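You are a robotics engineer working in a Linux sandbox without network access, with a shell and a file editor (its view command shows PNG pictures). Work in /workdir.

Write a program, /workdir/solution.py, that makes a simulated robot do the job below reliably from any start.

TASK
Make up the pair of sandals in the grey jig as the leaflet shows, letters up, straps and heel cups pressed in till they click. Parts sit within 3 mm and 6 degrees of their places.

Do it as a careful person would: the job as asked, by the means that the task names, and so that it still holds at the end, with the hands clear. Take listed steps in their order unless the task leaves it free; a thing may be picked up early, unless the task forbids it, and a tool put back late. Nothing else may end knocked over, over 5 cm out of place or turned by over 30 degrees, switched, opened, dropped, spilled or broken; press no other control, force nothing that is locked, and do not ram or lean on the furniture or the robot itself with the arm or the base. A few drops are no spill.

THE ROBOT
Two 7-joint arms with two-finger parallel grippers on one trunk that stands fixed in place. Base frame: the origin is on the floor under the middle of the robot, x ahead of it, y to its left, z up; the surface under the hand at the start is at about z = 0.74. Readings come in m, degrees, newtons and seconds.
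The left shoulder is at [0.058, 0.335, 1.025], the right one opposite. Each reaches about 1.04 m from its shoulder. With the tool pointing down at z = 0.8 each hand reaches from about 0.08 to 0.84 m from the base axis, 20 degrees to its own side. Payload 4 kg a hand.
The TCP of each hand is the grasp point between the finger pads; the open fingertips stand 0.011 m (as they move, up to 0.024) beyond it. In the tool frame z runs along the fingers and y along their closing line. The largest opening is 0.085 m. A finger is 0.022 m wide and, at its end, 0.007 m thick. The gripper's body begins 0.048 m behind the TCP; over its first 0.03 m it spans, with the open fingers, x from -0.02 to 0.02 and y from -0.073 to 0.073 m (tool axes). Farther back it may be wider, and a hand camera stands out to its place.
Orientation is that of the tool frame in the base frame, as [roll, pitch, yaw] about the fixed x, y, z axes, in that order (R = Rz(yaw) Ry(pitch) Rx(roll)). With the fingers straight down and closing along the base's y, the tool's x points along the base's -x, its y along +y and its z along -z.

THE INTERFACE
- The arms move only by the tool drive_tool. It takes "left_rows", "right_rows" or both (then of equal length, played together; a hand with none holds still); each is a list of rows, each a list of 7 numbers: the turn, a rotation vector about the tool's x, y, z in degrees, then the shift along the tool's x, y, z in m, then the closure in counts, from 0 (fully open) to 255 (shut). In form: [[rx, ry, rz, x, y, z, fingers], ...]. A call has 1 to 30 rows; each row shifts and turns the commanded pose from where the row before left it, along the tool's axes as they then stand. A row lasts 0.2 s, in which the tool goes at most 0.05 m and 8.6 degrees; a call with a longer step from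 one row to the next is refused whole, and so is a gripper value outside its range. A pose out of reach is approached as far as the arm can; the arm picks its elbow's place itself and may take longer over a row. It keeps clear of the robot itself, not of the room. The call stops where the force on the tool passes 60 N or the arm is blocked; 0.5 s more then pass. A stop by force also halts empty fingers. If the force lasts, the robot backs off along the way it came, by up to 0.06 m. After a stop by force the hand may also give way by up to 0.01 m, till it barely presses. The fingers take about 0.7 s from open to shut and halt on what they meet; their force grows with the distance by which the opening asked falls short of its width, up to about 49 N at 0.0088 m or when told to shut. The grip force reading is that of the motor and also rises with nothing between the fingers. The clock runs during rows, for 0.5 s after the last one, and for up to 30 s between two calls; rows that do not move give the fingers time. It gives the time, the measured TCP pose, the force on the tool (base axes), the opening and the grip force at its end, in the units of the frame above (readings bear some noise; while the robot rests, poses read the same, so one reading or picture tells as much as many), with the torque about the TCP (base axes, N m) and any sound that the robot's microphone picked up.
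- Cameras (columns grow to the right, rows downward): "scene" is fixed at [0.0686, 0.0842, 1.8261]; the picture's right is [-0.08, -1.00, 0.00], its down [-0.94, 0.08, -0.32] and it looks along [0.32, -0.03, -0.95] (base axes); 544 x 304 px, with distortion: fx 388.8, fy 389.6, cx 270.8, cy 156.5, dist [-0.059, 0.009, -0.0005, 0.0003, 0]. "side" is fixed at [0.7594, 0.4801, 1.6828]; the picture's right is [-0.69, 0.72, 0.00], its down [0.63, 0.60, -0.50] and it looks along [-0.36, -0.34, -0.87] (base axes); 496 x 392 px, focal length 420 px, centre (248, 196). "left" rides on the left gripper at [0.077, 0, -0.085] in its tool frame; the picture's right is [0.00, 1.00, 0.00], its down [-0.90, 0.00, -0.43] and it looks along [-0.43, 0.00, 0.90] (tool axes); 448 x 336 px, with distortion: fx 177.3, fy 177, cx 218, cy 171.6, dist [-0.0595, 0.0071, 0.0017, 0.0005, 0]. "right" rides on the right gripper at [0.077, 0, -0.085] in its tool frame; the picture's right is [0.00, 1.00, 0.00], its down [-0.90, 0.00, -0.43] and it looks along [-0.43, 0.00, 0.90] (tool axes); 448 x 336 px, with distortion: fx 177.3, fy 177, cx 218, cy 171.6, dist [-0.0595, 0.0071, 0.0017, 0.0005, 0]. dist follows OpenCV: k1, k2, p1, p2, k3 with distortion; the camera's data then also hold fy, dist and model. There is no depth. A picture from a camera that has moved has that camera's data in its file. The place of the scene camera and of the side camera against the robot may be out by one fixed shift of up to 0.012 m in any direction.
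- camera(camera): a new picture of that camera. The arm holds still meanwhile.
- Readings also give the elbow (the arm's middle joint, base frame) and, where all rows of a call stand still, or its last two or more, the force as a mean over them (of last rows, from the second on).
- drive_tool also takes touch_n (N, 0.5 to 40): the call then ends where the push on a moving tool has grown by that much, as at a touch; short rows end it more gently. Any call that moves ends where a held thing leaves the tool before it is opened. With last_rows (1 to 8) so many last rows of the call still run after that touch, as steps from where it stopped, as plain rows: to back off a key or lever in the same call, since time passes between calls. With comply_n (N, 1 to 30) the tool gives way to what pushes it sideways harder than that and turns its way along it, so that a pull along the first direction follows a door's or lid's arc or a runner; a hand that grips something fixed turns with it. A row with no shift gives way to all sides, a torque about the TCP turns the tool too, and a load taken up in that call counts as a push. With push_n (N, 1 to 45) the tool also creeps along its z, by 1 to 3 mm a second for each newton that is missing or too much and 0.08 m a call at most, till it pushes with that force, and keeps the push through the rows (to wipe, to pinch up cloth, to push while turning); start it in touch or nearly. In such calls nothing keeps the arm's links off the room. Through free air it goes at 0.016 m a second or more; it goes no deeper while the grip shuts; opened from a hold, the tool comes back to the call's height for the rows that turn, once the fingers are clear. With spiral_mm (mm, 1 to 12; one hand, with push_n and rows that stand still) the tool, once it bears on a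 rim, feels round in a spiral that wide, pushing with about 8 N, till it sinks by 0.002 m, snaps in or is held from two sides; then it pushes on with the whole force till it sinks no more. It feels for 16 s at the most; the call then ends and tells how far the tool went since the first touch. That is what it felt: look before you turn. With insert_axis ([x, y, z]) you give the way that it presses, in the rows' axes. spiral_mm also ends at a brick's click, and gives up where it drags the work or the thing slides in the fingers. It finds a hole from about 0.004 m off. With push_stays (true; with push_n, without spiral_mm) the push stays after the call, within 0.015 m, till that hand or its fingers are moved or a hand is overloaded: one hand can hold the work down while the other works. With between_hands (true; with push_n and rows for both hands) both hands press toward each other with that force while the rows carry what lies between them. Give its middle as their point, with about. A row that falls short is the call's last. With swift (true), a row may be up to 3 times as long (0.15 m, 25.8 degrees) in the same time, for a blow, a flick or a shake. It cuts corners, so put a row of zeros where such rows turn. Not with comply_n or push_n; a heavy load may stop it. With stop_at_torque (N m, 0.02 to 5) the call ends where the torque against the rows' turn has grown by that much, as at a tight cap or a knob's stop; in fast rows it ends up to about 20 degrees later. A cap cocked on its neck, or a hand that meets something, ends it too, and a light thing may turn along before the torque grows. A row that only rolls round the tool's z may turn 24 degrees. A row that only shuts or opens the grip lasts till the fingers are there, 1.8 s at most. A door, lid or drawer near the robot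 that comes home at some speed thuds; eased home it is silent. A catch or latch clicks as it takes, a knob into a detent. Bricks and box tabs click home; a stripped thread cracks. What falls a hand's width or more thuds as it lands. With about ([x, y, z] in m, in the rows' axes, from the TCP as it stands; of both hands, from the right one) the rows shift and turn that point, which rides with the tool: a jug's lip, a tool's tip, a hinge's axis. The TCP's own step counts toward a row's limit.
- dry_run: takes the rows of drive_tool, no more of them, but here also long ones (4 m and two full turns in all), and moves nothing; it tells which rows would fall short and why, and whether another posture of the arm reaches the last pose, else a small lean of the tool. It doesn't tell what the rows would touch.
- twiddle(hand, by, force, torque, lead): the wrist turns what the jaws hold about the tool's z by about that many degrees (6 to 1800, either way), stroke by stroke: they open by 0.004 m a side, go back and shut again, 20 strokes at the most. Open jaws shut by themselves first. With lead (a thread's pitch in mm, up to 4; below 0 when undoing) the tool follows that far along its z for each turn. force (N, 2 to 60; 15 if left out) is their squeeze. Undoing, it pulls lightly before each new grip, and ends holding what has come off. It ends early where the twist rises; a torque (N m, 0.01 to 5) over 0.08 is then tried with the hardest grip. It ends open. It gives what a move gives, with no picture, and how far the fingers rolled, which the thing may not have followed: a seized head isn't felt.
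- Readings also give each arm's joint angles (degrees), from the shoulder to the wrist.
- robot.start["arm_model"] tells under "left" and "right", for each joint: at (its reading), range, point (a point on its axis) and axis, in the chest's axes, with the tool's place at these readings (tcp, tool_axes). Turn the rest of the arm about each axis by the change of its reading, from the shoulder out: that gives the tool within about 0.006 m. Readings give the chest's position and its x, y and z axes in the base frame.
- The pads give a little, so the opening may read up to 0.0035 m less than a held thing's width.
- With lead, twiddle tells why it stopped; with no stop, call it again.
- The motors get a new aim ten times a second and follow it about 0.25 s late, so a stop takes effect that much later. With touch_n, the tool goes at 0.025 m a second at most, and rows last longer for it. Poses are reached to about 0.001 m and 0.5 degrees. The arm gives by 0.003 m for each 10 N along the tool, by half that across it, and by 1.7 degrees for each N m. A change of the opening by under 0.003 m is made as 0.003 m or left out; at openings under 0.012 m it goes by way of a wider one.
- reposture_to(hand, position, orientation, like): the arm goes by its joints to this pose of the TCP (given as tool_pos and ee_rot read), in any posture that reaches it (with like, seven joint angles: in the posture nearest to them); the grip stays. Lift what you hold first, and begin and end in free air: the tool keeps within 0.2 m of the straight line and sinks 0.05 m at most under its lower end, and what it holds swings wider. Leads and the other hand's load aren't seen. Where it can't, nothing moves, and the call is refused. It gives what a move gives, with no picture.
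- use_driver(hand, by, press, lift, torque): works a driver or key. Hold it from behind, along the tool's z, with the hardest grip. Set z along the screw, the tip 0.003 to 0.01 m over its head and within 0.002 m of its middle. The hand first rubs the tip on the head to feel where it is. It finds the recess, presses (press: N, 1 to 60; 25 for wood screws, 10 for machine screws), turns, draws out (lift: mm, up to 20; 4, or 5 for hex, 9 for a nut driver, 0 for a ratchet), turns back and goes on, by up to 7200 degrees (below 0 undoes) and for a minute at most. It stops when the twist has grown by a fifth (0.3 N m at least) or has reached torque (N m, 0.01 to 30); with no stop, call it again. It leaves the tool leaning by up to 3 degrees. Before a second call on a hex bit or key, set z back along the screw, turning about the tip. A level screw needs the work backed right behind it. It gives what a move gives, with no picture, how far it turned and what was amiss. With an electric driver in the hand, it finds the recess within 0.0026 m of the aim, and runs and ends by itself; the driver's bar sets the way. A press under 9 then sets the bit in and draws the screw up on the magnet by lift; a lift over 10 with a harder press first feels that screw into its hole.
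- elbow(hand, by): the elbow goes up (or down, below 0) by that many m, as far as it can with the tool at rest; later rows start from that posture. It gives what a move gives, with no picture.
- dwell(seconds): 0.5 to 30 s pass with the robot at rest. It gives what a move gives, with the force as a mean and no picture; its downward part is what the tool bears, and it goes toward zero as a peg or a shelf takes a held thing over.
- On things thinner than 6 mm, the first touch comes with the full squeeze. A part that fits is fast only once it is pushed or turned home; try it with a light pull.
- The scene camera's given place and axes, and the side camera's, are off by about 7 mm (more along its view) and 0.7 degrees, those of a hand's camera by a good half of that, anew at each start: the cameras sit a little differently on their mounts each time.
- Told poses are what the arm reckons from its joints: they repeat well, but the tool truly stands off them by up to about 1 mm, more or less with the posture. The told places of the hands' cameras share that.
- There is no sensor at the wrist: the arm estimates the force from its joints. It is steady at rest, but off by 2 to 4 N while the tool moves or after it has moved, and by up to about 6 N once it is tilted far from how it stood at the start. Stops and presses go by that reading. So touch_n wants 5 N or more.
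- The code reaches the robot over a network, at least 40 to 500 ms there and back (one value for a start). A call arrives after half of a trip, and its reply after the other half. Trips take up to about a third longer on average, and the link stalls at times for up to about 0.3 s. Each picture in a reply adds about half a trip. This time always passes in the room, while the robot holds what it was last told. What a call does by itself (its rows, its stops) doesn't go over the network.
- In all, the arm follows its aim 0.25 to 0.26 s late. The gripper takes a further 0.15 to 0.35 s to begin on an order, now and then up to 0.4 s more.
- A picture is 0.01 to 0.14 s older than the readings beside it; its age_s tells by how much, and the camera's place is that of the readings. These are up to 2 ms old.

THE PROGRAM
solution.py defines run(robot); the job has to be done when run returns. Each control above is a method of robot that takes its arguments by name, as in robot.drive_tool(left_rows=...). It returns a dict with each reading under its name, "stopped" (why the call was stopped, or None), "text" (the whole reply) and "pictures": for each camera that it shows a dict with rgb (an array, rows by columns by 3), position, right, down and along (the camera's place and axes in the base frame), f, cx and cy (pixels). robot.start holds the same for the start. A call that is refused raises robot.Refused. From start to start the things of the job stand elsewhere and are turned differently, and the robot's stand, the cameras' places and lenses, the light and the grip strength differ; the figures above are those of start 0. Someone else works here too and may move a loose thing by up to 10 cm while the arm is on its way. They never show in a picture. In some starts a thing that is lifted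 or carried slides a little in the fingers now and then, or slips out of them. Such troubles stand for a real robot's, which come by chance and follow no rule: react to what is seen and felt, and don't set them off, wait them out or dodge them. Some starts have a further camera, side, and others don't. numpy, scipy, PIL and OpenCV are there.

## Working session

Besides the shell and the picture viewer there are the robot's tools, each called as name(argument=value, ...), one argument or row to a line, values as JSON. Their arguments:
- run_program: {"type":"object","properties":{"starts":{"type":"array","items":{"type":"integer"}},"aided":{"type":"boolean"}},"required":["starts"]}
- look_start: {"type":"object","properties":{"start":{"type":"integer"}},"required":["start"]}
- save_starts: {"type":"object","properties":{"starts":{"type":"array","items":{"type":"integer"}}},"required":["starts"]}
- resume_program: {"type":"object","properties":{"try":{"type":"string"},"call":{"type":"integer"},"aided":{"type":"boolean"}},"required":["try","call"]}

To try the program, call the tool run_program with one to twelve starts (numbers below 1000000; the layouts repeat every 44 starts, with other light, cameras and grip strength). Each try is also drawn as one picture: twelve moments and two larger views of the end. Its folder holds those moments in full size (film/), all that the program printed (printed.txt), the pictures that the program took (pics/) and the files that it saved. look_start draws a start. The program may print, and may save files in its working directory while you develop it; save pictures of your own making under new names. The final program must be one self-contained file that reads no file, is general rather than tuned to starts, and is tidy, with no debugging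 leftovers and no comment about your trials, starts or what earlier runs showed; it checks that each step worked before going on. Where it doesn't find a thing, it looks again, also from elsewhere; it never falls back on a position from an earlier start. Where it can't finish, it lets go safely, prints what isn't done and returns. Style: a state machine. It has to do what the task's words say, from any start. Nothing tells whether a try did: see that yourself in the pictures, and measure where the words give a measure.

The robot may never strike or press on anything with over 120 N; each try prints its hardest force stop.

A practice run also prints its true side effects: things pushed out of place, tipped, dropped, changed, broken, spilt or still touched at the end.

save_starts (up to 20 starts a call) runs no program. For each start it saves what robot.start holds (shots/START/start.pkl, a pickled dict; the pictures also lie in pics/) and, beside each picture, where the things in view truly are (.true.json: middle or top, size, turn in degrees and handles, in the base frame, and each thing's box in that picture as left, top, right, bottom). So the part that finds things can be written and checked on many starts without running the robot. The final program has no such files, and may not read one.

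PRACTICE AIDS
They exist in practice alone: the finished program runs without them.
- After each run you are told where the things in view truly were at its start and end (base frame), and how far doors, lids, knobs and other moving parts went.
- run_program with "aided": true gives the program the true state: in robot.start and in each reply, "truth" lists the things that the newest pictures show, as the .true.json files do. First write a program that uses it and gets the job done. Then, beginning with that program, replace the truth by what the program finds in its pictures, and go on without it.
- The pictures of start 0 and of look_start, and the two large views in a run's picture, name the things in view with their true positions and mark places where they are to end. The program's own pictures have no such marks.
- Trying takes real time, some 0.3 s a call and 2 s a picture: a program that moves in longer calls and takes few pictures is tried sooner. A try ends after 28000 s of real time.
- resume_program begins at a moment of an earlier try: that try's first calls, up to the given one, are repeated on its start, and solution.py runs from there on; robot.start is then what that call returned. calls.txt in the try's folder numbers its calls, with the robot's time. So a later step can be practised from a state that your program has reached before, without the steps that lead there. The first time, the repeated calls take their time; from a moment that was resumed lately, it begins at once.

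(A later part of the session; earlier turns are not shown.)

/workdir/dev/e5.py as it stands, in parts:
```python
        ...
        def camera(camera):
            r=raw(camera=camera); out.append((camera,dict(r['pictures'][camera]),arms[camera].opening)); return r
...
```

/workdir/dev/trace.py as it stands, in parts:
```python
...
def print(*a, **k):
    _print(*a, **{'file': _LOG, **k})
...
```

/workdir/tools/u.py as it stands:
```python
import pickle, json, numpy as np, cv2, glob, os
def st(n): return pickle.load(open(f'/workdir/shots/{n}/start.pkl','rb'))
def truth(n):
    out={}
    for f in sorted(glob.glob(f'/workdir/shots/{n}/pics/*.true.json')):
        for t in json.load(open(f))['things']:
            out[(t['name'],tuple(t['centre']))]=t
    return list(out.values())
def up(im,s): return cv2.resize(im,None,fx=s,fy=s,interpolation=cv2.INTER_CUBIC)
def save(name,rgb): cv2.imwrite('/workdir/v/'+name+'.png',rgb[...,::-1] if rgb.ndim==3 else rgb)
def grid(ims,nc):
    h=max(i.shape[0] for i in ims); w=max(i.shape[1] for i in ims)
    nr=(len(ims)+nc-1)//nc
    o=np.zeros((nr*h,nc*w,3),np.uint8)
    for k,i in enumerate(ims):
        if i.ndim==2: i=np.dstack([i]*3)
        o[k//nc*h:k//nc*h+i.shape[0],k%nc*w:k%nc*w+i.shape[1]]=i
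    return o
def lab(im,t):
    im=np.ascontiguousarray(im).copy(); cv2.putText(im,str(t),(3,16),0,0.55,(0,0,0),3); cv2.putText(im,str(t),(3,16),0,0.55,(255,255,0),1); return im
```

```bash
cd /workdir; cat dev/trace.py; cat tools/core.py tools/L tools/S tools/P tools/ed.py; cat mk.sh; ls runs | tail -30
```

```text
# ---- development trace (not part of the final program)
import pickle as _pickle, time as _time, traceback as _tb
_LOG = open('log.txt', 'w'); _PICS = []; _EV = []; _JOB = []
np.set_printoptions(suppress=True, linewidth=220, precision=1)
def _log(*a):
    print(*a, file=_LOG, flush=True)
def _tp(p):
    s, h = swing_and_heading(p); return '%s t%.0f h%.0f' % (p[:3, 3], length(s), h)
def _pp(p):
    return '%s r%s' % (p[:3, 3], rotation_vector(p))
class _Proxy:
    def __init__(s, r):
        s.r, s.start, s.Refused, s.n, s.t = r, r.start, r.Refused, 0, 0
    def __getattr__(s, name):
        def call(**k):
            s.n += 1
            try:
                r = getattr(s.r, name)(**k)
            except s.r.Refused as e:
                _log('     #%d %s REFUSED %s' % (s.n, name, e)); raise
            s.t = r.get('time', s.t); j = _JOB[0]
            if name == 'camera':
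                h = k['camera']; a = j.arms[HANDS.index(h)]
                _PICS.append((h, dict(r['pictures'][h]), a.opening, r.get('truth'))); _log('     #%d pic %d' % (s.n, len(_PICS) - 1))
            elif name == 'dry_run':
                if 'every row is in reach' not in r['text']: _log('     #%d dry: %s' % (s.n, r['text'][:260].replace('\n', ' ')))
            else:
                h = k.get('hand') or ('left' if 'left_rows' in k else 'right'); a = j.arms[HANDS.index(h)]
                ax = Rotation.from_euler('xyz', r[h + '_ee_rot'], degrees=True).as_matrix()
                p = inverse(a.camera.bench) @ frame(*ax.T, 1000 * np.array(r[h + '_tool_pos']) + a.bias)
                known = ('time', 'left_', 'right_', 'chest', 'left joints', 'right joints')
                extra = ' | '.join(l for l in r['text'].split('\n') if l.strip() and not l.startswith(known))
                _log('     #%d %.0fs %s %s%d %s %s w%.1f g%.0f F%s j7 %.0f %s %s' % (s.n, s.t, h[0], name[:2], len(k.get(h + '_rows', ())), {x: y for x, y in k.items() if 'rows' not in x and name == 'drive_tool'} or '',
                     _tp(p), 1000 * r[h + '_width'], r[h + '_grasp_force'], np.round(r[h + '_contact_force']), r[h + '_joint angles'][6], (r['stopped'] or '').replace('the force on the tool changed by as much as was asked', 'TOUCH')[:60], extra.replace(r['stopped'] or '~', '')[:200]))
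            return r
        return call
def _wrap(name):
    f = getattr(Job, name)
    def g(self):
        t = _time.process_time(); n = len(_PICS)
        _log('%s [%s] %s' % (name.upper(), self.step, '' if self.part is None or name == 'choose' else self.part.name + ' ' + _pp(self.part.pose)))
        _EV.append((name, self.robot.n, n, [(p.name, p.pose, p.fitted) for p in self.scene.parts], self.hold))
        r = f(self)
        if name in ('choose', 'approach', 'lay_aside') and r in (State.APPROACH, State.PICK, State.CARRY):
            p = self.plan
            _log('  plan %s %s %s c%.1f w%.0f+%.0f d%.1f %s > %s' % ('FIT' if self.fitting else 'PARK', self.part.name, p.arm.hand, p.cost, p.width, p.opening - p.width, p.drop, _tp(self.part.pose @ p.grasp), _tp(p.release)))
        if name in ('find_bench', 'survey'):
            _log('  parts', len(self.scene.parts), 'bench', self.arms[0].camera.bench[:3, 3], 'leaflet', self.scene.leaflet[:, :2].ravel())
        if _time.process_time() - t > 5: _log('  cpu %.0fs' % (_time.process_time() - t))
        return r
    setattr(Job, name, g)
for _s in State:
    if _s is not State.END: _wrap(_s.name.lower())
def _truth(part, cam):
    T = _PICS[-1][3]
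    if not T: return ''
    T = T if isinstance(T, list) else sum(T.values(), [])
    c = [moved(inverse(cam.bench), 1000 * np.array(t['centre'])) for t in T if 'centre' in t and part.name.split()[-1] in t['name'] and ('strap' not in part.name or part.name in t['name'])]
    return 'err %s' % (part.centre - min(c, key=lambda x: length(x - part.centre))) if c else ''
_ch = Job.check_hold
def _check(self):
    before = self.hold; v = _ch(self)
    if v is not None: _EV.append(('hold', self.robot.n, len(_PICS) - 1, [(self.part.name, before, False)], self.hold))
    if v is None: _log('  hold LOST')
    else:
        d = self.hold @ inverse(before); c = moved(before, self.part.shape.centre)
        _log('  hold sup %.2f slid %s rot %s -> %s %s' % (v.edges(self.part.shape, v.tool @ np.diag([1, self.part.shape.squeezed, 1, 1]) @ self.hold, 2).support(), moved(d, c) - c, rotation_vector(d), _pp(self.part.pose), _truth(self.part, self.arm.camera)))
    return v
Job.check_hold = _check
_po = Job.place_of
def _place(self, step, view):
    g = _po(self, step, view); _log('  goal off', _pp(inverse(step.goal) @ g)); return g
Job.place_of = _place
_rf = Scene.refit
def _refit(self, part, views):
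    before = part.pose; ok = _rf(self, part, views); vs = views_of(part.centre, views)
    sup = Edges.joined([v.edges(part.shape, part.pose, 2, self.screens(part.centre, part)) for v in vs]).support() if vs else 0
    _log('  refit %s %s sup %.2f n%d moved %.1f/%.0f -> %s %s' % (part.name, ok, sup, len(vs), *part.shape.difference(part.pose, before), _pp(part.pose), _truth(part, views[-1].camera) if views else '')); return ok
Scene.refit = _refit
_print = print
def print(*a, **k):
    _print(*a, **{'file': _LOG, **k})
def run(robot):
    robot = _Proxy(robot); job = Job(robot); _JOB.append(job)
    try:
        job.run()
    except Exception:
        _log(_tb.format_exc()); _print(_tb.format_exc()[-600:])
    finally:
        _print('LEFT:', job.step, 'pics', len(_PICS), 'time', robot.t, 'cpu', round(_time.process_time()), 'tries', [s.tries for s in job.steps])
        _pickle.dump((_PICS, _EV, {a.hand: a.camera.__dict__ for a in job.arms}), open('dump.pkl', 'wb'))
import glob, pickle, sys, time
from u import *
exec(compile(''.join(open(f).read() for f in sorted(glob.glob('/workdir/src/*.py'))),'solution','exec'))
np.set_printoptions(suppress=True,linewidth=200,precision=2)
def truebench(n):
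    o=[t['centre'] for t in truth(n%44) if 'outsole' in t['name']]; c=np.mean(o,0)*1000; return shift(c[0]-50,c[1],740)
def draw(view,items,zoom=3,crop=None,screens=()):
    im=up(view.raw,zoom).copy(); allp=[]
    for shape,pose in items:
        e=view.edges(shape,pose,2,screens,on_hand=len(shape.pieces)==2)
        px=(view.project(e.points)+.5)*zoom-.5; allp.append(px)
        for p,g in zip(px,e.gaps): cv2.circle(im,(int(round(p[0])),int(round(p[1]))),1 if zoom>2 else 0,(0,255,255) if abs(g)<1.2 else (255,0,255),-1)
    if crop:
        c=(view.project(moved(items[0][1],items[0][0].centre))*zoom); im=cv2.getRectSubPix(im,(crop,crop),(float(round(c[0]))+.5,float(round(c[1]))+.5))
    return im[::-1,::-1]
SURV={int(f.split('start')[1].split('/')[0]):f for f in glob.glob('/workdir/runs/009*/pics.pkl')+glob.glob('/workdir/runs/010*/pics.pkl')}
def survey(n,fresh=False):
    cams={h:Camera() for h in HANDS}; P=pickle.load(open(SURV[n],'rb')); V=[View(p,cams[h],o) for h,p,o in P]; f=f'/workdir/dev/cal{n}.pkl'
    if os.path.exists(f) and not fresh:
        for h,d in pickle.load(open(f,'rb')).items(): cams[h].__dict__.update(d)
    else:
        for h,c in cams.items():
            c.bench=truebench(n)@shift(5,-5,0)@turn(Z,1); vs=[v for v in V if v.camera is c]; t=time.time(); s=calibrate(c,vs); e=inverse(CAMERA_MOUNT)@c.mount
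            print(n,h,round(s,2),(c.bench-truebench(n))[:3,3],rotation_vector(c.bench)[2].round(2),'mount',rotation_vector(e),e[:3,3],c.gains,round(time.time()-t,1))
        pickle.dump({h:c.__dict__ for h,c in cams.items()},open(f,'wb'))
    return V,cams
def truths(n): return [(t['name'],moved(inverse(truebench(n)),1000*np.array(t['centre'])),t['yaw'],t['tilt']) for t in truth(n%44)]
class Run:
    def __init__(s,tag):
        s.dir=sorted(glob.glob(f'/workdir/runs/*{tag}'))[-1]; s.n=int(s.dir.split('start')[1])
        s.pics,s.ev,cd=pickle.load(open(s.dir+'/dump.pkl','rb')); s.cams={h:Camera() for h in HANDS}
        for h in HANDS: s.cams[h].__dict__.update(cd[h])
    def view(s,i): h,p,o,_=s.pics[i]; return View(p,s.cams[h],o)
    def at(s,call): return max(i for i,e in enumerate(s.ev) if e[1]<call)
    def views(s,k): return [s.view(i) for i in range(s.ev[k][2],s.ev[k+1][2] if k+1<len(s.ev) else len(s.pics))]
    def scene(s,k):
        S=Scene(); S.parts=[Part(*p) for p in s.ev[k][3]]; return S
    def truth(s,i,key):
        T=s.pics[i][3]; T=T if isinstance(T,list) else sum(T.values(),[]); b=inverse(s.cams[s.pics[i][0]].bench)
        return [(moved(b,1000*np.array(t['centre'])),t['yaw'],t['tilt']) for t in T if key in t['name']]
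def crop(view,point,size=100,zoom=3):
    c=view.project(np.array(point,float)); im=cv2.getRectSubPix(view.raw,(size,size),(float(round(c[0]))+.5,float(round(c[1]))+.5)); return up(im,zoom)[::-1,::-1].copy()
#!/bin/bash
# usage: L run [from-call] [to-call] [-s]  (log without pictures; -s: states only)
f=$(ls -d /workdir/runs/*$1 | tail -1)/log.txt
awk -v a=${2:-0} -v b=${3:-99999} -v s=$4 '/^     #/{n=substr($1,2)+0; if(s=="-s" && $0 !~ /dry:|REFUSED|heard|left the|blocked|passed/) next} n>=a && n<=b' $f | grep -v ' pic [0-9]' | sed -E "s/(left|right) joints allow.*\]//; s/ +/ /g; s/\[ /[/g; s/ of the (l|r)[a-z]* sandal/ \1/; s/'touch_n': /T/; s/'push_n': /P/; s/stopped in row//; s/\((left|right) hand\)://" | cut -c1-${W:-200}
#!/bin/bash
# S run 'pattern of step' [lines] [-s]: log from the first CHOOSE of that step
/workdir/tools/L $1 0 99999 $4 | awk -v p="$2" 'index($0,"CHOOSE [" p){f=1} f' | grep -v "^CARRY\|^ALIGN\|^LOWER\|^APPROACH" | sed -E 's/^(PICK|RELEASE|PRESS|LAY_ASIDE|SET_DOWN) .*/\1/; s/ j7 -?[0-9]+//; s/the commanded pose.*//' | head -${3:-40}
#!/bin/bash
# run python from stdin with core loaded
cd /workdir/tools; export OMP_NUM_THREADS=1 OPENBLAS_NUM_THREADS=1; f=_tmp$$.py; (echo "from core import *"; cat) > $f; python3 $f "$@"; rm -f $f
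def sub(f, a, b):
    p='/workdir/'+(f if '/' in f else 'src/'+f); s=open(p).read()
    assert s.count(a)==1, (f, s.count(a), a[:70])
    open(p,'w').write(s.replace(a,b))
def between(f, a, z, b):
    p='/workdir/'+(f if '/' in f else 'src/'+f); s=open(p).read()
    assert s.count(a)==1, (f, s.count(a), a[:70])
    i=s.index(a); j=s.index(z,i+1) if z else len(s)
    open(p,'w').write(s[:i]+b+s[j:])
#!/bin/sh
cd /workdir; cat src/*.py dev/trace.py > solution.py; python3 -m py_compile solution.py && python3 -m pyflakes solution.py 2>/dev/null; rm -rf __pycache__
005_start0
006_start2
007_start0
008_start0
009_start32
010_start12
010_start14
010_start17
010_start2
010_start22
010_start28
010_start39
010_start4
010_start40
010_start43
010_start6
011_start39
012_start1
012_start28
012_start39
012_start40
013_start39
014_start0
014_start1
014_start12
014_start23
014_start28
014_start39
014_start4
014_start43
```

```bash
cd /workdir; tools/S 014_start43 "yellow strap r" 40 -s; echo ------; tools/S 014_start28 "outsole l" 60
```

```text
CHOOSE [yellow strap r] 
 plan FIT yellow strap right c2.4 w53+12 d-0.0 [-164.9 -102. 20.3] t56 h-20 > [0.5 -61.4 54.2] t35 h-180
 #718 dry: right hand would fall short: row 2, 3, 4 (row 2: joint 4 at its end (1 is at the shoulder); short by 0.053 m and 7.0 degrees; another posture of the arm reaches the last pose)
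 #719 dry: right hand would fall short: row 5, 6, 7, 8, 9, 10, 11 (row 5: joint 4 at its end (1 is at the shoulder); short by 0.005 m and 3.0 degrees; another posture of the arm reaches the last pose)
 #720 dry: right hand would fall short: row 2, 3, 4 (row 2: joint 4 at its end (1 is at the shoulder); short by 0.053 m and 6.0 degrees; another posture of the arm reaches the last pose)
 #721 dry: right hand would fall short: row 6, 7, 8, 9 (row 6: joint 4 at its end (1 is at the shoulder); short by 0.049 m and 32.0 degrees; another posture of the arm reaches the last pose)
 #722 dry: right hand would fall short: row 2, 3, 4 (row 2: joint 4 at its end (1 is at the shoulder); short by 0.04 m and 5.0 degrees; another posture of the arm reaches the last pose)
 #723 dry: right hand would fall short: row 6, 7, 8, 9, 10 (row 6: joint 4 at its end (1 is at the shoulder); short by 0.038 m and 27.0 degrees; another posture of the arm reaches the last pose)
 refit yellow strap False sup 0.00 n0 moved 0.0/0 -> [-143.6 -109.3 8.2] r[-16.3 -90.1 -15.8] 
SURVEY [yellow strap r] yellow strap [-143.6 -109.3 8.2] r[-16.3 -90.1 -15.8]
 refit heel cup True sup 0.69 n2 moved 0.7/1 -> [-112.2 -364.7 21.3] r[0.4 0.1 -89.8] err [-1.5 0.1 -0.5]
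 refit heel cup True sup 0.78 n2 moved 0.4/1 -> [-112.3 325.5 21. ] r[0.1 0.5 -90.1] err [-0.5 0.3 -0.8]
 refit blue strap True sup 0.87 n1 moved 1.6/5 -> [-113.9 -280.4 23.3] r[6.9 0.6 90.3] err [-1.9 0.2 1.1]
 refit blue strap True sup 0.88 n1 moved 1.7/1 -> [-112. 279. 21.6] r[2.7 2.4 -89.9] err [-0.4 -0.1 -0.6]
 parts 15 bench [484.3 -40.6 740. ] leaflet [192. -176. 450. 330.]
CHOOSE [yellow strap r] 
SURVEY [yellow strap r] yellow strap [-143.6 -109.3 8.2] r[-16.3 -90.1 -15.8]
 refit heel cup True sup 0.77 n3 moved 0.8/1 -> [-112.3 -365.4 21.5] r[-0. 0.7 -90.1] err [0.4 0.1 0. ]
 refit heel cup True sup 0.73 n3 moved 0.4/0 -> [-112. 325.5 21.4] r[-0.2 0.2 -90. ] err [-1. 1. -0.2]
 refit blue strap True sup 0.89 n3 moved 1.9/5 -> [-111.9 -281.5 21.8] r[2.5 -2.7 90. ] err [0.4 0.1 -0. ]
 refit blue strap True sup 0.87 n3 moved 0.7/0 -> [-112. 279.7 21.8] r[2.6 2.8 -90.2] err [-0.8 1.3 -0. ]
 parts 16 bench [484.3 -40.6 740. ] leaflet [192. -176. 450. 330.]
 cpu 6s
CHOOSE [yellow strap r] 
 plan FIT yellow strap right c2.4 w51+12 d-0.0 [-166.5 -100.7 19.5] t61 h-21 > [0.9 -62. 56.4] t30 h180
 #804 dry: right hand would fall short: row 5, 6, 7, 8, 9, 10, 11, 12 (row 5: joint 4 at its end (1 is at the shoulder); short by 0.014 m and 12.0 degrees; another posture of the arm reaches the last 
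 #805 dry: right hand would fall short: row 2, 3, 4 (row 2: joint 4 at its end (1 is at the shoulder); short by 0.05 m and 7.0 degrees; another posture of the arm reaches the last pose)
 #806 dry: right hand would fall short: row 6, 7, 8, 9, 10, 11, 12 (row 6: joint 4 at its end (1 is at the shoulder); short by 0.03 m and 23.0 degrees; another posture of the arm reaches the last pose
 #807 dry: right hand would fall short: row 2, 3, 4 (row 2: joint 4 at its end (1 is at the shoulder); short by 0.022 m and 3.0 degrees; another posture of the arm reaches the last pose)
 #808 dry: right hand would fall short: row 6, 7, 8, 9, 10, 11, 12 (row 6: joint 4 at its end (1 is at the shoulder); short by 0.029 m and 26.0 degrees; another posture of the arm reaches the last pos
 #809 dry: right hand would fall short: row 2, 3, 4 (row 2: joint 4 at its end (1 is at the shoulder); short by 0.025 m and 4.0 degrees; another posture of the arm reaches the last pose)
 refit yellow strap False sup 0.00 n0 moved 0.0/0 -> [-143.5 -109.3 7.9] r[-117.5 21.3 114.8] 
SURVEY [yellow strap r] yellow strap [-143.5 -109.3 7.9] r[-117.5 21.3 114.8]
 refit heel cup True sup 0.81 n3 moved 0.6/1 -> [-112.1 -365.2 22. ] r[-0.1 -0. -90.7] err [-1. -0.4 0. ]
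 refit heel cup True sup 0.73 n2 moved 0.2/0 -> [-112.1 325.4 21.4] r[-0.1 0.4 -90. ] err [-0.4 0.2 -0.5]
 refit blue strap True sup 0.91 n3 moved 0.4/1 -> [-111.9 -281.4 21.6] r[2.5 -1.7 89.9] err [-0.9 -0.4 -0.6]
 refit blue strap True sup 0.90 n3 moved 0.4/0 -> [-112. 279.5 21.6] r[2.9 2.5 -90.2] err [-0.4 0.3 -0.6]
 parts 16 bench [484.3 -40.6 740. ] leaflet [192. -176. 450. 330.]
 cpu 7s
CHOOSE [yellow strap r] 
------
CHOOSE [outsole l] 
 plan PARK red strap left c3.4 w56+12 d-0.0 [-121.8 61.8 29.1] t29 h-153 > [-106. 196.5 34.6] t5 h-120
 #45 87s r dr11 [-305.5 -450.3 300.6] t0 h0 w85.3 g0 F[-1. 1. -1.] 
 #46 88s r re0 [-305.5 -450.1 299.3] t0 h0 w85.3 g0 F[-0. 0. -0.] 
 #48 93s l dr22 [-120.3 123.4 82.3] t28 h-153 w85.3 g0 F[1. -1. 1.] 
 #51 95s l dr5 [-85.8 40.8 98.5] t28 h-153 w85.3 g0 F[-0. 0. 2.] 
 #54 97s l dr4 [-136. 60.2 55.5] t29 h-153 w85.3 g0 F[-0. 0. 0.] 
 refit red strap True sup 0.81 n3 moved 1.1/1 -> [-121.9 59.2 14.9] r[-21.4 53.9 17.5] err [0.2 0.1 0.4]
 #57 99s l dr3 [-136.6 60.2 54.5] t30 h-153 w85.3 g0 F[-0. 1. 1.] 
 plan PARK red strap left c0.7 w56+12 d1.4 [-122. 61.8 28.5] t30 h-153 > [-106.1 196.3 34.5] t5 h-120
PICK
 #59 101s l dr2 [-136.5 60.2 54.6] t30 h-153 w68.3 g0 F[-0. 1. 1.] 
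 #60 102s l dr1 [-134.9 60.5 51.1] t29 h-153 w68.3 g0 F[-2. -0. 1.] 
 #61 104s l dr5 {T10.0} [-128.2 61.3 38.7] t30 h-153 w68.3 g0 F[-1. -1. 1.] 
 #62 105s l dr4 {T10.0} [-121.9 61.6 28.8] t30 h-152 w68.3 g0 F[0. -0. 1.] 
 #63 107s l dr4 [-122.1 61.6 29. ] t29 h-152 w56.1 g42 F[1. -0. 2.] 
 #64 109s l dr4 [-121.7 62.1 53.9] t30 h-152 w56.1 g42 F[-0. 0. -1.] 
 hold sup 0.78 slid [0.2 0.1 0.2] rot [-0.2 0.2 0. ] -> [-121.7 59.3 39.4] r[-21.3 54. 17.6] err [0.4 0.2 -0.1]
 #67 112s l dr8 [-105.6 196.1 51.2] t5 h-120 w56.1 g42 F[-0. -0. 0.] 
 hold sup 0.86 slid [0.2 -0. 0.1] rot [-0.1 0.1 0.1] -> [-110.2 188.3 39.5] r[-46.7 80.8 46.5] err [1.1 -0.2 0. ]
 #69 113s l dr1 [-106.2 196.8 45.8] t5 h-120 w56.1 g42 F[-1. -2. 1.] 
 hold sup 0.88 slid [0.1 0. -0. ] rot [-0. 0. -0.] -> [-110.6 189.4 34.1] r[-46.3 81. 46.8] err [0.7 -0.1 -0.4]
 #71 114s l dr1 [-105.5 196.9 46.4] t5 h-119 w56.1 g41 F[-1. -2. 2.] 
 #72 115s l dr1 {T10.0} [-105.7 196.7 43.9] t5 h-119 w56.1 g42 F[-1. -1. 2.] 
 #73 116s l dr4 {T10.0} [-105.6 196.6 35.7] t5 h-120 w56.1 g41 F[0. 0. 4.] 
RELEASE
 #74 118s l dr2 [-105.7 196.5 34.3] t5 h-120 w68.0 g0 F[-0. 0. 1.] 
 #75 119s l dr2 [-104.7 199. 64.4] t5 h-120 w68.0 g0 F[-0. -2. -0.] 
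INSPECT [outsole l] red strap [-110. 189. 24.] r[-46.4 80.8 46.8]
 #77 124s l dr18 [-168.6 236.9 78.2] t0 h-0 w68.0 g0 F[-1. -1. 2.] 
 #78 125s l dr2 [-168.4 236.9 78.4] t0 h-0 w84.7 g0 F[-1. -1. 1.] 
 #81 127s l dr4 [-167.7 147. 79.4] t0 h-0 w84.7 g0 F[-1. -1. 1.] 
 #84 129s l dr4 [-117.9 192.6 79.1] t0 h-0 w84.7 g0 F[-0. -1. 1.] 
 refit blue strap True sup 0.84 n3 moved 0.2/1 -> [-112.1 279.1 22.3] r[2.6 3.2 -90. ] err [1.5 0.6 -0.4]
 refit red strap True sup 0.90 n3 moved 1.8/0 -> [-109.2 189. 22.3] r[-46.3 80.6 46.9] err [1.1 0.5 -0.1]
CHOOSE [outsole l] 
 plan FIT left outsole left c1.0 w68+12 d6.4 [76.8 190.4 36.5] t5 h-5 > [27. 62.1 34.9] t5 h-5
 #87 133s l dr6 [19.4 150.3 76.6] t5 h-5 w84.7 g0 F[0. -2. 1.] 
 #90 135s l dr4 [26.3 240.3 76.8] t5 h-5 w84.7 g0 F[1. -1. 1.] 
 #93 137s l dr4 [74.4 190.1 65.7] t5 h-5 w84.7 g0 F[-0. -2. 1.] 
 refit left midsole True sup 0.99 n2 moved 0.2/0 -> [50.1 292. 20.5] r[0.9 0. 0.1] err [1.6 0.3 -0. ]
 refit left outsole True sup 0.98 n3 moved 0.4/1 -> [49.8 190.3 19.5] r[-0.3 -0.3 0.1] err [1.2 0.8 -1.5]
 #96 139s l dr3 [74.1 191.1 66.8] t5 h-5 w84.7 g0 F[2. -2. -0.] 
 plan FIT left outsole left c1.0 w68+12 d6.4 [76.7 190.6 36.2] t5 h-5 > [27. 62.1 34.9] t5 h-5
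PICK
 #98 141s l dr2 [74. 191. 66.6] t5 h-5 w80.9 g0 F[2. -1. 0.] 
 #99 142s l dr1 [74. 191.1 62. ] t6 h-5 w80.9 g0 F[0. -1. 1.] 
 #100 144s l dr5 {T10.0} [75.9 191.3 47.6] t5 h-5 w80.9 g0 F[-0. -0. 1.] 
 #101 145s l dr4 {T10.0} [76.2 190.2 36.2] t6 h-5 w80.9 g0 F[0. -1. 1.] 
 #102 148s l dr4 [76.7 189.9 38.4] t6 h-5 w34.0 g41 F[-1. 0. 4.] 
 #103 149s l dr4 [76.9 190.8 61.1] t6 h-5 w33.7 g41 F[1. -1. 0.] 
 hold sup 0.98 slid [-0. -0.1 -0.1] rot [0. -0. 0.1] -> [49.6 190.3 41.7] r[-0.2 -0.4 0.1] err [1.1 0.7 -1.2]
 #106 152s l dr6 [26.7 61.1 48.9] t5 h-5 w34.3 g34 F[0. -1. 1.] 
 hold sup 0.84 slid [0.9 0.6 0.6] rot [-0.2 1.5 -1.3] -> [1.4 60.8 30.1] r[-0.5 -1.4 1.4] err [1.7 1.3 -0.9]
 goal off [0.5 -0. 0.4] r[0. -0. 0.1]
 #108 153s l dr1 [27. 62.6 47.3] t3 h-6 w33.7 g40 F[1. -1. 1.] 
 #109 154s l dr1 {T10.0} [27.3 61.7 45.7] t4 h-6 w33.7 g39 F[1. 0. 2.] 
 #110 156s l dr4 {T10.0} [27.3 62.7 36.2] t4 h-6 w33.7 g40 F[0. 0. 5.] 
RELEASE
 #111 157s l dr2 [26.5 62.4 34. ] t4 h-6 w86.0 g13 F[1. -1. 1.] 
```

```bash
cd /workdir; ls dev; cat > solution.py <<'EOF'
import numpy as np, cv2
def run(robot):
    ims=[]
    for o in (20,30,36,42,48,54,60,66,72,80):
        r=robot.drive_tool(left_rows=[[0]*6+[255*(1-o/85)]]*2)
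        print(o, round(1000*r['left_width'],1), r['left_grasp_force'], r['left_contact_force'], r['left_tool_pos'], r['stopped'])
        ims.append(np.asarray(robot.camera(camera='left')['pictures']['left']['rgb'])[::-1,::-1][20:300,80:380])
    cv2.imwrite('stages.png', np.vstack([np.hstack(ims[:5]),np.hstack(ims[5:])])[...,::-1])
EOF
```

```text
c6.pkl
c7.pkl
c8.pkl
cal12.pkl
cal14.pkl
cal17.pkl
cal2.pkl
cal22.pkl
cal28.pkl
cal32.pkl
cal39.pkl
cal4.pkl
cal40.pkl
cal43.pkl
cal6.pkl
e1.py
e2.py
e3.py
e4.py
e5.py
e6.py
lib0.py
lib1.py
parts12.pkl
parts14.pkl
parts17.pkl
parts2.pkl
parts22.pkl
parts28.pkl
parts32.pkl
parts39.pkl
parts4.pkl
parts40.pkl
parts43.pkl
parts6.pkl
trace.py
```

resume_program(
  try="014_start28",
  call=110,
)

```text
start 28: the program ran to its end; ended at 173 s after 20 calls; force stops 0; side effects: none; picture: runs/015_start28/film.png
truly, at the start (base frame, m): left sandal outsole middle [0.685, 0.1, 0.77], turned 0.0 degrees; left sandal midsole middle [0.685, 0.202, 0.763], turned 0.0 degrees; left sandal footbed middle [0.685, 0.304, 0.764], turned 0.0 degrees; orange heel cushion middle [0.471, 0.286, 0.745], turned -119.0 degrees; right sandal outsole middle [0.685, -0.28, 0.77], turned 0.0 degrees; right sandal midsole middle [0.685, -0.382, 0.763], turned 0.0 degrees; right sandal footbed middle [0.684, -0.476, 0.764], turned 4.0 degrees; orange heel cushion middle [0.568, -0.276, 0.751], turned 82.0 degrees; red strap middle [0.517, -0.029, 0.756], turned 9.0 degrees; yellow strap middle [0.738, 0.389, 0.747], turned -29.0 degrees; blue strap middle [0.523, 0.188, 0.775], turned -90.0 degrees; green heel cup middle [0.571, 0.387, 0.764], turned 38.0 degrees; red strap middle [0.476, -0.258, 0.753], turned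 162.0 degrees; yellow strap middle [0.482, -0.203, 0.747], turned -14.0 degrees; blue strap middle [0.523, -0.372, 0.775], turned -90.0 degrees; green heel cup middle [0.523, -0.435, 0.768], turned -90.0 degrees
truly, at the end (base frame, m): left sandal outsole middle [0.636, -0.028, 0.762], turned 0.0 degrees; left sandal midsole middle [0.685, 0.202, 0.763], turned 0.0 degrees; left sandal footbed middle [0.685, 0.304, 0.764], turned 0.0 degrees; orange heel cushion middle [0.471, 0.286, 0.745], turned -119.0 degrees; right sandal outsole middle [0.685, -0.28, 0.77], turned 0.0 degrees; right sandal midsole middle [0.685, -0.382, 0.763], turned 0.0 degrees; right sandal footbed middle [0.684, -0.476, 0.764], turned 4.0 degrees; orange heel cushion middle [0.568, -0.276, 0.751], turned 82.0 degrees; red strap middle [0.528, 0.102, 0.762], turned 30.0 degrees; yellow strap middle [0.738, 0.389, 0.747], turned -29.0 degrees; blue strap middle [0.523, 0.188, 0.775], turned -90.0 degrees; green heel cup middle [0.571, 0.387, 0.764], turned 38.0 degrees; red strap middle [0.476, -0.258, 0.753], turned 162.0 degrees; yellow strap middle [0.482, -0.203, 0.747], turned -14.0 degrees; blue strap middle [0.523, -0.372, 0.775], turned -90.0 degrees; green heel cup middle [0.523, -0.435, 0.768], turned -90.0 degrees
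20 33.7 39.3 [0.5, 0.4, 5.1] [0.6625, -0.0274, 0.7761] None
30 35.7 25.7 [2.1, -1.4, 4.2] [0.6617, -0.0275, 0.7758] None
36 38.8 13.2 [1.5, -1.8, 2.1] [0.6621, -0.0285, 0.7755] None
42 43.9 7.1 [0.3, 0.0, 1.6] [0.6621, -0.0269, 0.7744] None
48 49.3 3.4 [0.2, -0.8, 0.2] [0.6615, -0.028, 0.7742] None
54 54.4 2.0 [0.5, -0.3, 0.2] [0.662, -0.0273, 0.7743] None
60 60.9 1.7 [-0.1, -1.3, 0.0] [0.6621, -0.0272, 0.7743] None
66 66.6 0.0 [-0.2, -0.8, 1.5] [0.6621, -0.027, 0.7745] None
72 72.1 0.1 [0.3, -1.8, 0.9] [0.662, -0.0273, 0.7741] None
80 79.9 0.1 [0.3, -1.6, 0.9] [0.6621, -0.0274, 0.7745] None
```

```bash
cd /workdir; for r in 014_start4 014_start28; do grep -n -B1 -A1 "^RELEASE .*outsole \[" runs/$r/log.txt | grep "#" | cut -c1-130; echo; done; cat > solution.py <<'EOF'
import numpy as np, cv2
def run(robot):
    h='left' if robot.start['left_width']<0.05 else 'right'
    for o in (80,):
        r=robot.drive_tool(**{h+'_rows':[[0]*6+[255*(1-o/85)]]*2})
        print(o, round(1000*r[h+'_width'],1), r[h+'_grasp_force'], r[h+'_contact_force'], r['time'], r['stopped'])
EOF
```

```text
67-     #71 109s l dr4 {'touch_n': 10.0} [28.2 62.  34.8] t0 h-6 w34.0 g35 F[-1.  0.  0.] j7 -50  
69-     #72 111s l dr2  [28.2 62.5 34.5] t0 h-6 w81.3 g0 F[ 0. -2.  0.] j7 -50  
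122-     #119 162s r dr4 {'touch_n': 10.0} [ 28.2 -62.8  35.1] t1 h5 w34.0 g36 F[-0. -1.  1.] j7 -51  
124-     #120 164s r dr2  [ 28.7 -62.1  34.3] t1 h5 w82.7 g5 F[ 0. -0. -1.] j7 -51  
295-     #277 355s r dr5 {'touch_n': 10.0} [ 29.9 -61.9  34.9] t1 h5 w34.0 g37 F[-0.  0.  3.] j7 -41  
297-     #278 357s r dr2  [ 30.1 -61.9  33.3] t1 h5 w80.4 g0 F[-0.  0.  0.] j7 -41  

113-     #110 156s l dr4 {'touch_n': 10.0} [27.3 62.7 36.2] t4 h-6 w33.7 g40 F[0. 0. 5.] j7 -37  
115-     #111 157s l dr2  [26.5 62.4 34. ] t4 h-6 w86.0 g13 F[ 1. -1.  1.] j7 -37  
```

resume_program(
  try="014_start28",
  call=110,
)

```text
start 28: the program ran to its end; ended at 158 s after 1 calls; force stops 0; side effects: sd outsole l is still touched; picture: runs/016_start28/film.png
truly, at the start (base frame, m): left sandal outsole middle [0.685, 0.1, 0.77], turned 0.0 degrees; left sandal midsole middle [0.685, 0.202, 0.763], turned 0.0 degrees; left sandal footbed middle [0.685, 0.304, 0.764], turned 0.0 degrees; orange heel cushion middle [0.471, 0.286, 0.745], turned -119.0 degrees; right sandal outsole middle [0.685, -0.28, 0.77], turned 0.0 degrees; right sandal midsole middle [0.685, -0.382, 0.763], turned 0.0 degrees; right sandal footbed middle [0.684, -0.476, 0.764], turned 4.0 degrees; orange heel cushion middle [0.568, -0.276, 0.751], turned 82.0 degrees; red strap middle [0.517, -0.029, 0.756], turned 9.0 degrees; yellow strap middle [0.738, 0.389, 0.747], turned -29.0 degrees; blue strap middle [0.523, 0.188, 0.775], turned -90.0 degrees; green heel cup middle [0.571, 0.387, 0.764], turned 38.0 degrees; red strap middle [0.476, -0.258, 0.753], turned 162.0 degrees; yellow strap middle [0.482, -0.203, 0.747], turned -14.0 degrees; blue strap middle [0.523, -0.372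, 0.775], turned -90.0 degrees; green heel cup middle [0.523, -0.435, 0.768], turned -90.0 degrees
truly, at the end (base frame, m): left sandal outsole middle [0.658, -0.034, 0.775], turned 37.0 degrees; left sandal midsole middle [0.685, 0.202, 0.763], turned 0.0 degrees; left sandal footbed middle [0.685, 0.304, 0.764], turned 0.0 degrees; orange heel cushion middle [0.471, 0.286, 0.745], turned -119.0 degrees; right sandal outsole middle [0.685, -0.28, 0.77], turned 0.0 degrees; right sandal midsole middle [0.685, -0.382, 0.763], turned 0.0 degrees; right sandal footbed middle [0.684, -0.476, 0.764], turned 4.0 degrees; orange heel cushion middle [0.568, -0.276, 0.751], turned 82.0 degrees; red strap middle [0.528, 0.102, 0.762], turned 30.0 degrees; yellow strap middle [0.738, 0.389, 0.747], turned -29.0 degrees; blue strap middle [0.523, 0.188, 0.775], turned -90.0 degrees; green heel cup middle [0.571, 0.387, 0.764], turned 38.0 degrees; red strap middle [0.476, -0.258, 0.753], turned 162.0 degrees; yellow strap middle [0.482, -0.203, 0.747], turned -14.0 degrees; blue strap middle [0.523, -0.372, 0.775], turned -90.0 degrees; green heel cup middle [0.523, -0.435, 0.768], turned -90.0 degrees
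80 86.4 19.3 [0.7, -1.1, 1.0] 158.0 None
```

```bash
cd /workdir; cat > solution.py <<'EOF'
import numpy as np, cv2
def run(robot):
    h='left' if robot.start['left_width']<0.05 else 'right'
    print(robot.start['time'])
    r=robot.drive_tool(**{h+'_rows':[[0]*6+[255*(1-o/85)] for o in np.linspace(30,80,11)]})
    print(round(1000*r[h+'_width'],1), r[h+'_grasp_force'], r[h+'_contact_force'], r['time'], r['stopped'])
EOF
```

```text
(no output)
```

resume_program(
  try="014_start28",
  call=110,
)

```text
start 28: the program ran to its end; ended at 160 s after 1 calls; force stops 0; side effects: none; picture: runs/017_start28/film.png
truly, at the start (base frame, m): left sandal outsole middle [0.685, 0.1, 0.77], turned 0.0 degrees; left sandal midsole middle [0.685, 0.202, 0.763], turned 0.0 degrees; left sandal footbed middle [0.685, 0.304, 0.764], turned 0.0 degrees; orange heel cushion middle [0.471, 0.286, 0.745], turned -119.0 degrees; right sandal outsole middle [0.685, -0.28, 0.77], turned 0.0 degrees; right sandal midsole middle [0.685, -0.382, 0.763], turned 0.0 degrees; right sandal footbed middle [0.684, -0.476, 0.764], turned 4.0 degrees; orange heel cushion middle [0.568, -0.276, 0.751], turned 82.0 degrees; red strap middle [0.517, -0.029, 0.756], turned 9.0 degrees; yellow strap middle [0.738, 0.389, 0.747], turned -29.0 degrees; blue strap middle [0.523, 0.188, 0.775], turned -90.0 degrees; green heel cup middle [0.571, 0.387, 0.764], turned 38.0 degrees; red strap middle [0.476, -0.258, 0.753], turned 162.0 degrees; yellow strap middle [0.482, -0.203, 0.747], turned -14.0 degrees; blue strap middle [0.523, -0.372, 0.775], turned -90.0 degrees; green heel cup middle [0.523, -0.435, 0.768], turned -90.0 degrees
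truly, at the end (base frame, m): left sandal outsole middle [0.635, -0.027, 0.762], turned -1.0 degrees; left sandal midsole middle [0.685, 0.202, 0.763], turned 0.0 degrees; left sandal footbed middle [0.685, 0.304, 0.764], turned 0.0 degrees; orange heel cushion middle [0.471, 0.286, 0.745], turned -119.0 degrees; right sandal outsole middle [0.685, -0.28, 0.77], turned 0.0 degrees; right sandal midsole middle [0.685, -0.382, 0.763], turned 0.0 degrees; right sandal footbed middle [0.684, -0.476, 0.764], turned 4.0 degrees; orange heel cushion middle [0.568, -0.276, 0.751], turned 82.0 degrees; red strap middle [0.528, 0.102, 0.762], turned 30.0 degrees; yellow strap middle [0.738, 0.389, 0.747], turned -29.0 degrees; blue strap middle [0.523, 0.188, 0.775], turned -90.0 degrees; green heel cup middle [0.571, 0.387, 0.764], turned 38.0 degrees; red strap middle [0.476, -0.258, 0.753], turned 162.0 degrees; yellow strap middle [0.482, -0.203, 0.747], turned -14.0 degrees; blue strap middle [0.523, -0.372, 0.775], turned -90.0 degrees; green heel cup middle [0.523, -0.435, 0.768], turned -90.0 degrees
155.8
80.9 0.0 [1.6, -0.6, 1.8] 159.4 None
```

resume_program(
  try="014_start4",
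  call=119,
)

```text
start 4: the program ran to its end; ended at 166 s after 1 calls; force stops 0; side effects: sd outsole r is still touched; picture: runs/018_start4/film.png
truly, at the start (base frame, m): left sandal outsole middle [0.585, 0.2, 0.77], turned 0.0 degrees; left sandal midsole middle [0.585, 0.302, 0.763], turned 0.0 degrees; left sandal footbed middle [0.58, 0.404, 0.764], turned -4.0 degrees; orange heel cushion middle [0.364, 0.386, 0.745], turned 49.0 degrees; right sandal outsole middle [0.585, -0.18, 0.77], turned 0.0 degrees; right sandal midsole middle [0.585, -0.282, 0.763], turned 0.0 degrees; right sandal footbed middle [0.577, -0.377, 0.764], turned 4.0 degrees; orange heel cushion middle [0.434, -0.178, 0.76], turned -36.0 degrees; red strap middle [0.377, 0.148, 0.747], turned 14.0 degrees; yellow strap middle [0.489, 0.299, 0.759], turned -171.0 degrees; blue strap middle [0.423, 0.288, 0.775], turned -90.0 degrees; green heel cup middle [0.423, 0.355, 0.768], turned -90.0 degrees; red strap middle [0.391, -0.091, 0.747], turned -105.0 degrees; yellow strap middle [0.36, -0.459, 0.747], turned 177.0 degrees; blue strap middle [0.423, -0.272, 0.775], turned -90.0 degrees; green heel cup middle [0.423, -0.335, 0.768], turned -90.0 degrees
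truly, at the end (base frame, m): left sandal outsole middle [0.535, 0.073, 0.762], turned 0.0 degrees; left sandal midsole middle [0.585, 0.302, 0.763], turned 0.0 degrees; left sandal footbed middle [0.58, 0.404, 0.764], turned -4.0 degrees; orange heel cushion middle [0.364, 0.386, 0.745], turned 49.0 degrees; right sandal outsole middle [0.535, -0.052, 0.765], turned 0.0 degrees; right sandal midsole middle [0.585, -0.282, 0.763], turned 0.0 degrees; right sandal footbed middle [0.577, -0.377, 0.764], turned 4.0 degrees; orange heel cushion middle [0.434, -0.178, 0.76], turned -36.0 degrees; red strap middle [0.377, 0.148, 0.747], turned 14.0 degrees; yellow strap middle [0.489, 0.299, 0.759], turned -171.0 degrees; blue strap middle [0.423, 0.288, 0.775], turned -90.0 degrees; green heel cup middle [0.423, 0.355, 0.768], turned -90.0 degrees; red strap middle [0.391, -0.091, 0.747], turned -105.0 degrees; yellow strap middle [0.36, -0.459, 0.747], turned 177.0 degrees; blue strap middle [0.423, -0.272, 0.775], turned -90.0 degrees; green heel cup middle [0.423, -0.335, 0.768], turned -90.0 degrees
162.1
80.0 0.0 [-0.9, -0.9, 1.5] 165.6 None
```

```bash
cd /workdir; cat > solution.py <<'EOF'
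import numpy as np, cv2
def run(robot):
    h='left' if robot.start['left_width']<0.05 else 'right'
    ims=[]
    for o in (30,40,48,54,60,64,68,74,80,85):
        r=robot.drive_tool(**{h+'_rows':[[0]*6+[255*(1-o/85)]]*2})
        print(o,round(1000*r[h+'_width'],1), r[h+'_grasp_force'], r[h+'_contact_force'], r['time'], r['stopped'])
        ims.append(np.asarray(robot.camera(camera=h)['pictures'][h]['rgb'])[::-1,::-1][20:300,80:380])
    cv2.imwrite('stages.png', np.vstack([np.hstack(ims[:5]),np.hstack(ims[5:])])[...,::-1])
EOF
```

```text
(no output)
```

resume_program(
  try="014_start4",
  call=119,
)

```text
start 4: the program ran to its end; ended at 179 s after 20 calls; force stops 0; side effects: sd outsole r is still touched; picture: runs/019_start4/film.png
truly, at the start (base frame, m): left sandal outsole middle [0.585, 0.2, 0.77], turned 0.0 degrees; left sandal midsole middle [0.585, 0.302, 0.763], turned 0.0 degrees; left sandal footbed middle [0.58, 0.404, 0.764], turned -4.0 degrees; orange heel cushion middle [0.364, 0.386, 0.745], turned 49.0 degrees; right sandal outsole middle [0.585, -0.18, 0.77], turned 0.0 degrees; right sandal midsole middle [0.585, -0.282, 0.763], turned 0.0 degrees; right sandal footbed middle [0.577, -0.377, 0.764], turned 4.0 degrees; orange heel cushion middle [0.434, -0.178, 0.76], turned -36.0 degrees; red strap middle [0.377, 0.148, 0.747], turned 14.0 degrees; yellow strap middle [0.489, 0.299, 0.759], turned -171.0 degrees; blue strap middle [0.423, 0.288, 0.775], turned -90.0 degrees; green heel cup middle [0.423, 0.355, 0.768], turned -90.0 degrees; red strap middle [0.391, -0.091, 0.747], turned -105.0 degrees; yellow strap middle [0.36, -0.459, 0.747], turned 177.0 degrees; blue strap middle [0.423,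 -0.272, 0.775], turned -90.0 degrees; green heel cup middle [0.423, -0.335, 0.768], turned -90.0 degrees
truly, at the end (base frame, m): left sandal outsole middle [0.535, 0.073, 0.762], turned 0.0 degrees; left sandal midsole middle [0.585, 0.302, 0.763], turned 0.0 degrees; left sandal footbed middle [0.58, 0.404, 0.764], turned -4.0 degrees; orange heel cushion middle [0.364, 0.386, 0.745], turned 49.0 degrees; right sandal outsole middle [0.535, -0.052, 0.765], turned 0.0 degrees; right sandal midsole middle [0.585, -0.282, 0.763], turned 0.0 degrees; right sandal footbed middle [0.577, -0.377, 0.764], turned 4.0 degrees; orange heel cushion middle [0.434, -0.178, 0.76], turned -36.0 degrees; red strap middle [0.377, 0.148, 0.747], turned 14.0 degrees; yellow strap middle [0.489, 0.299, 0.759], turned -171.0 degrees; blue strap middle [0.423, 0.288, 0.775], turned -90.0 degrees; green heel cup middle [0.423, 0.355, 0.768], turned -90.0 degrees; red strap middle [0.391, -0.091, 0.747], turned -105.0 degrees; yellow strap middle [0.36, -0.459, 0.747], turned 177.0 degrees; blue strap middle [0.423, -0.272, 0.775], turned -90.0 degrees; green heel cup middle [0.423, -0.335, 0.768], turned -90.0 degrees
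30 30.0 0.0 [-1.0, -1.1, 1.4] 163.8 None
40 39.9 0.2 [-1.2, -1.1, 1.3] 165.5 None
48 48.1 0.0 [-0.8, -1.1, 1.5] 167.2 None
54 54.0 0.1 [-0.7, -1.2, 1.2] 168.8 None
60 60.1 0.1 [-0.9, -1.0, 1.4] 170.5 None
64 64.0 0.0 [-0.9, -1.0, 1.6] 172.2 None
68 68.0 0.0 [-0.8, -1.1, 1.4] 173.9 None
74 73.9 0.1 [-1.0, -1.0, 1.2] 175.7 None
80 80.0 0.2 [-0.9, -1.0, 1.3] 177.4 None
85 84.8 0.0 [-0.9, -0.9, 1.4] 179.1 None
```

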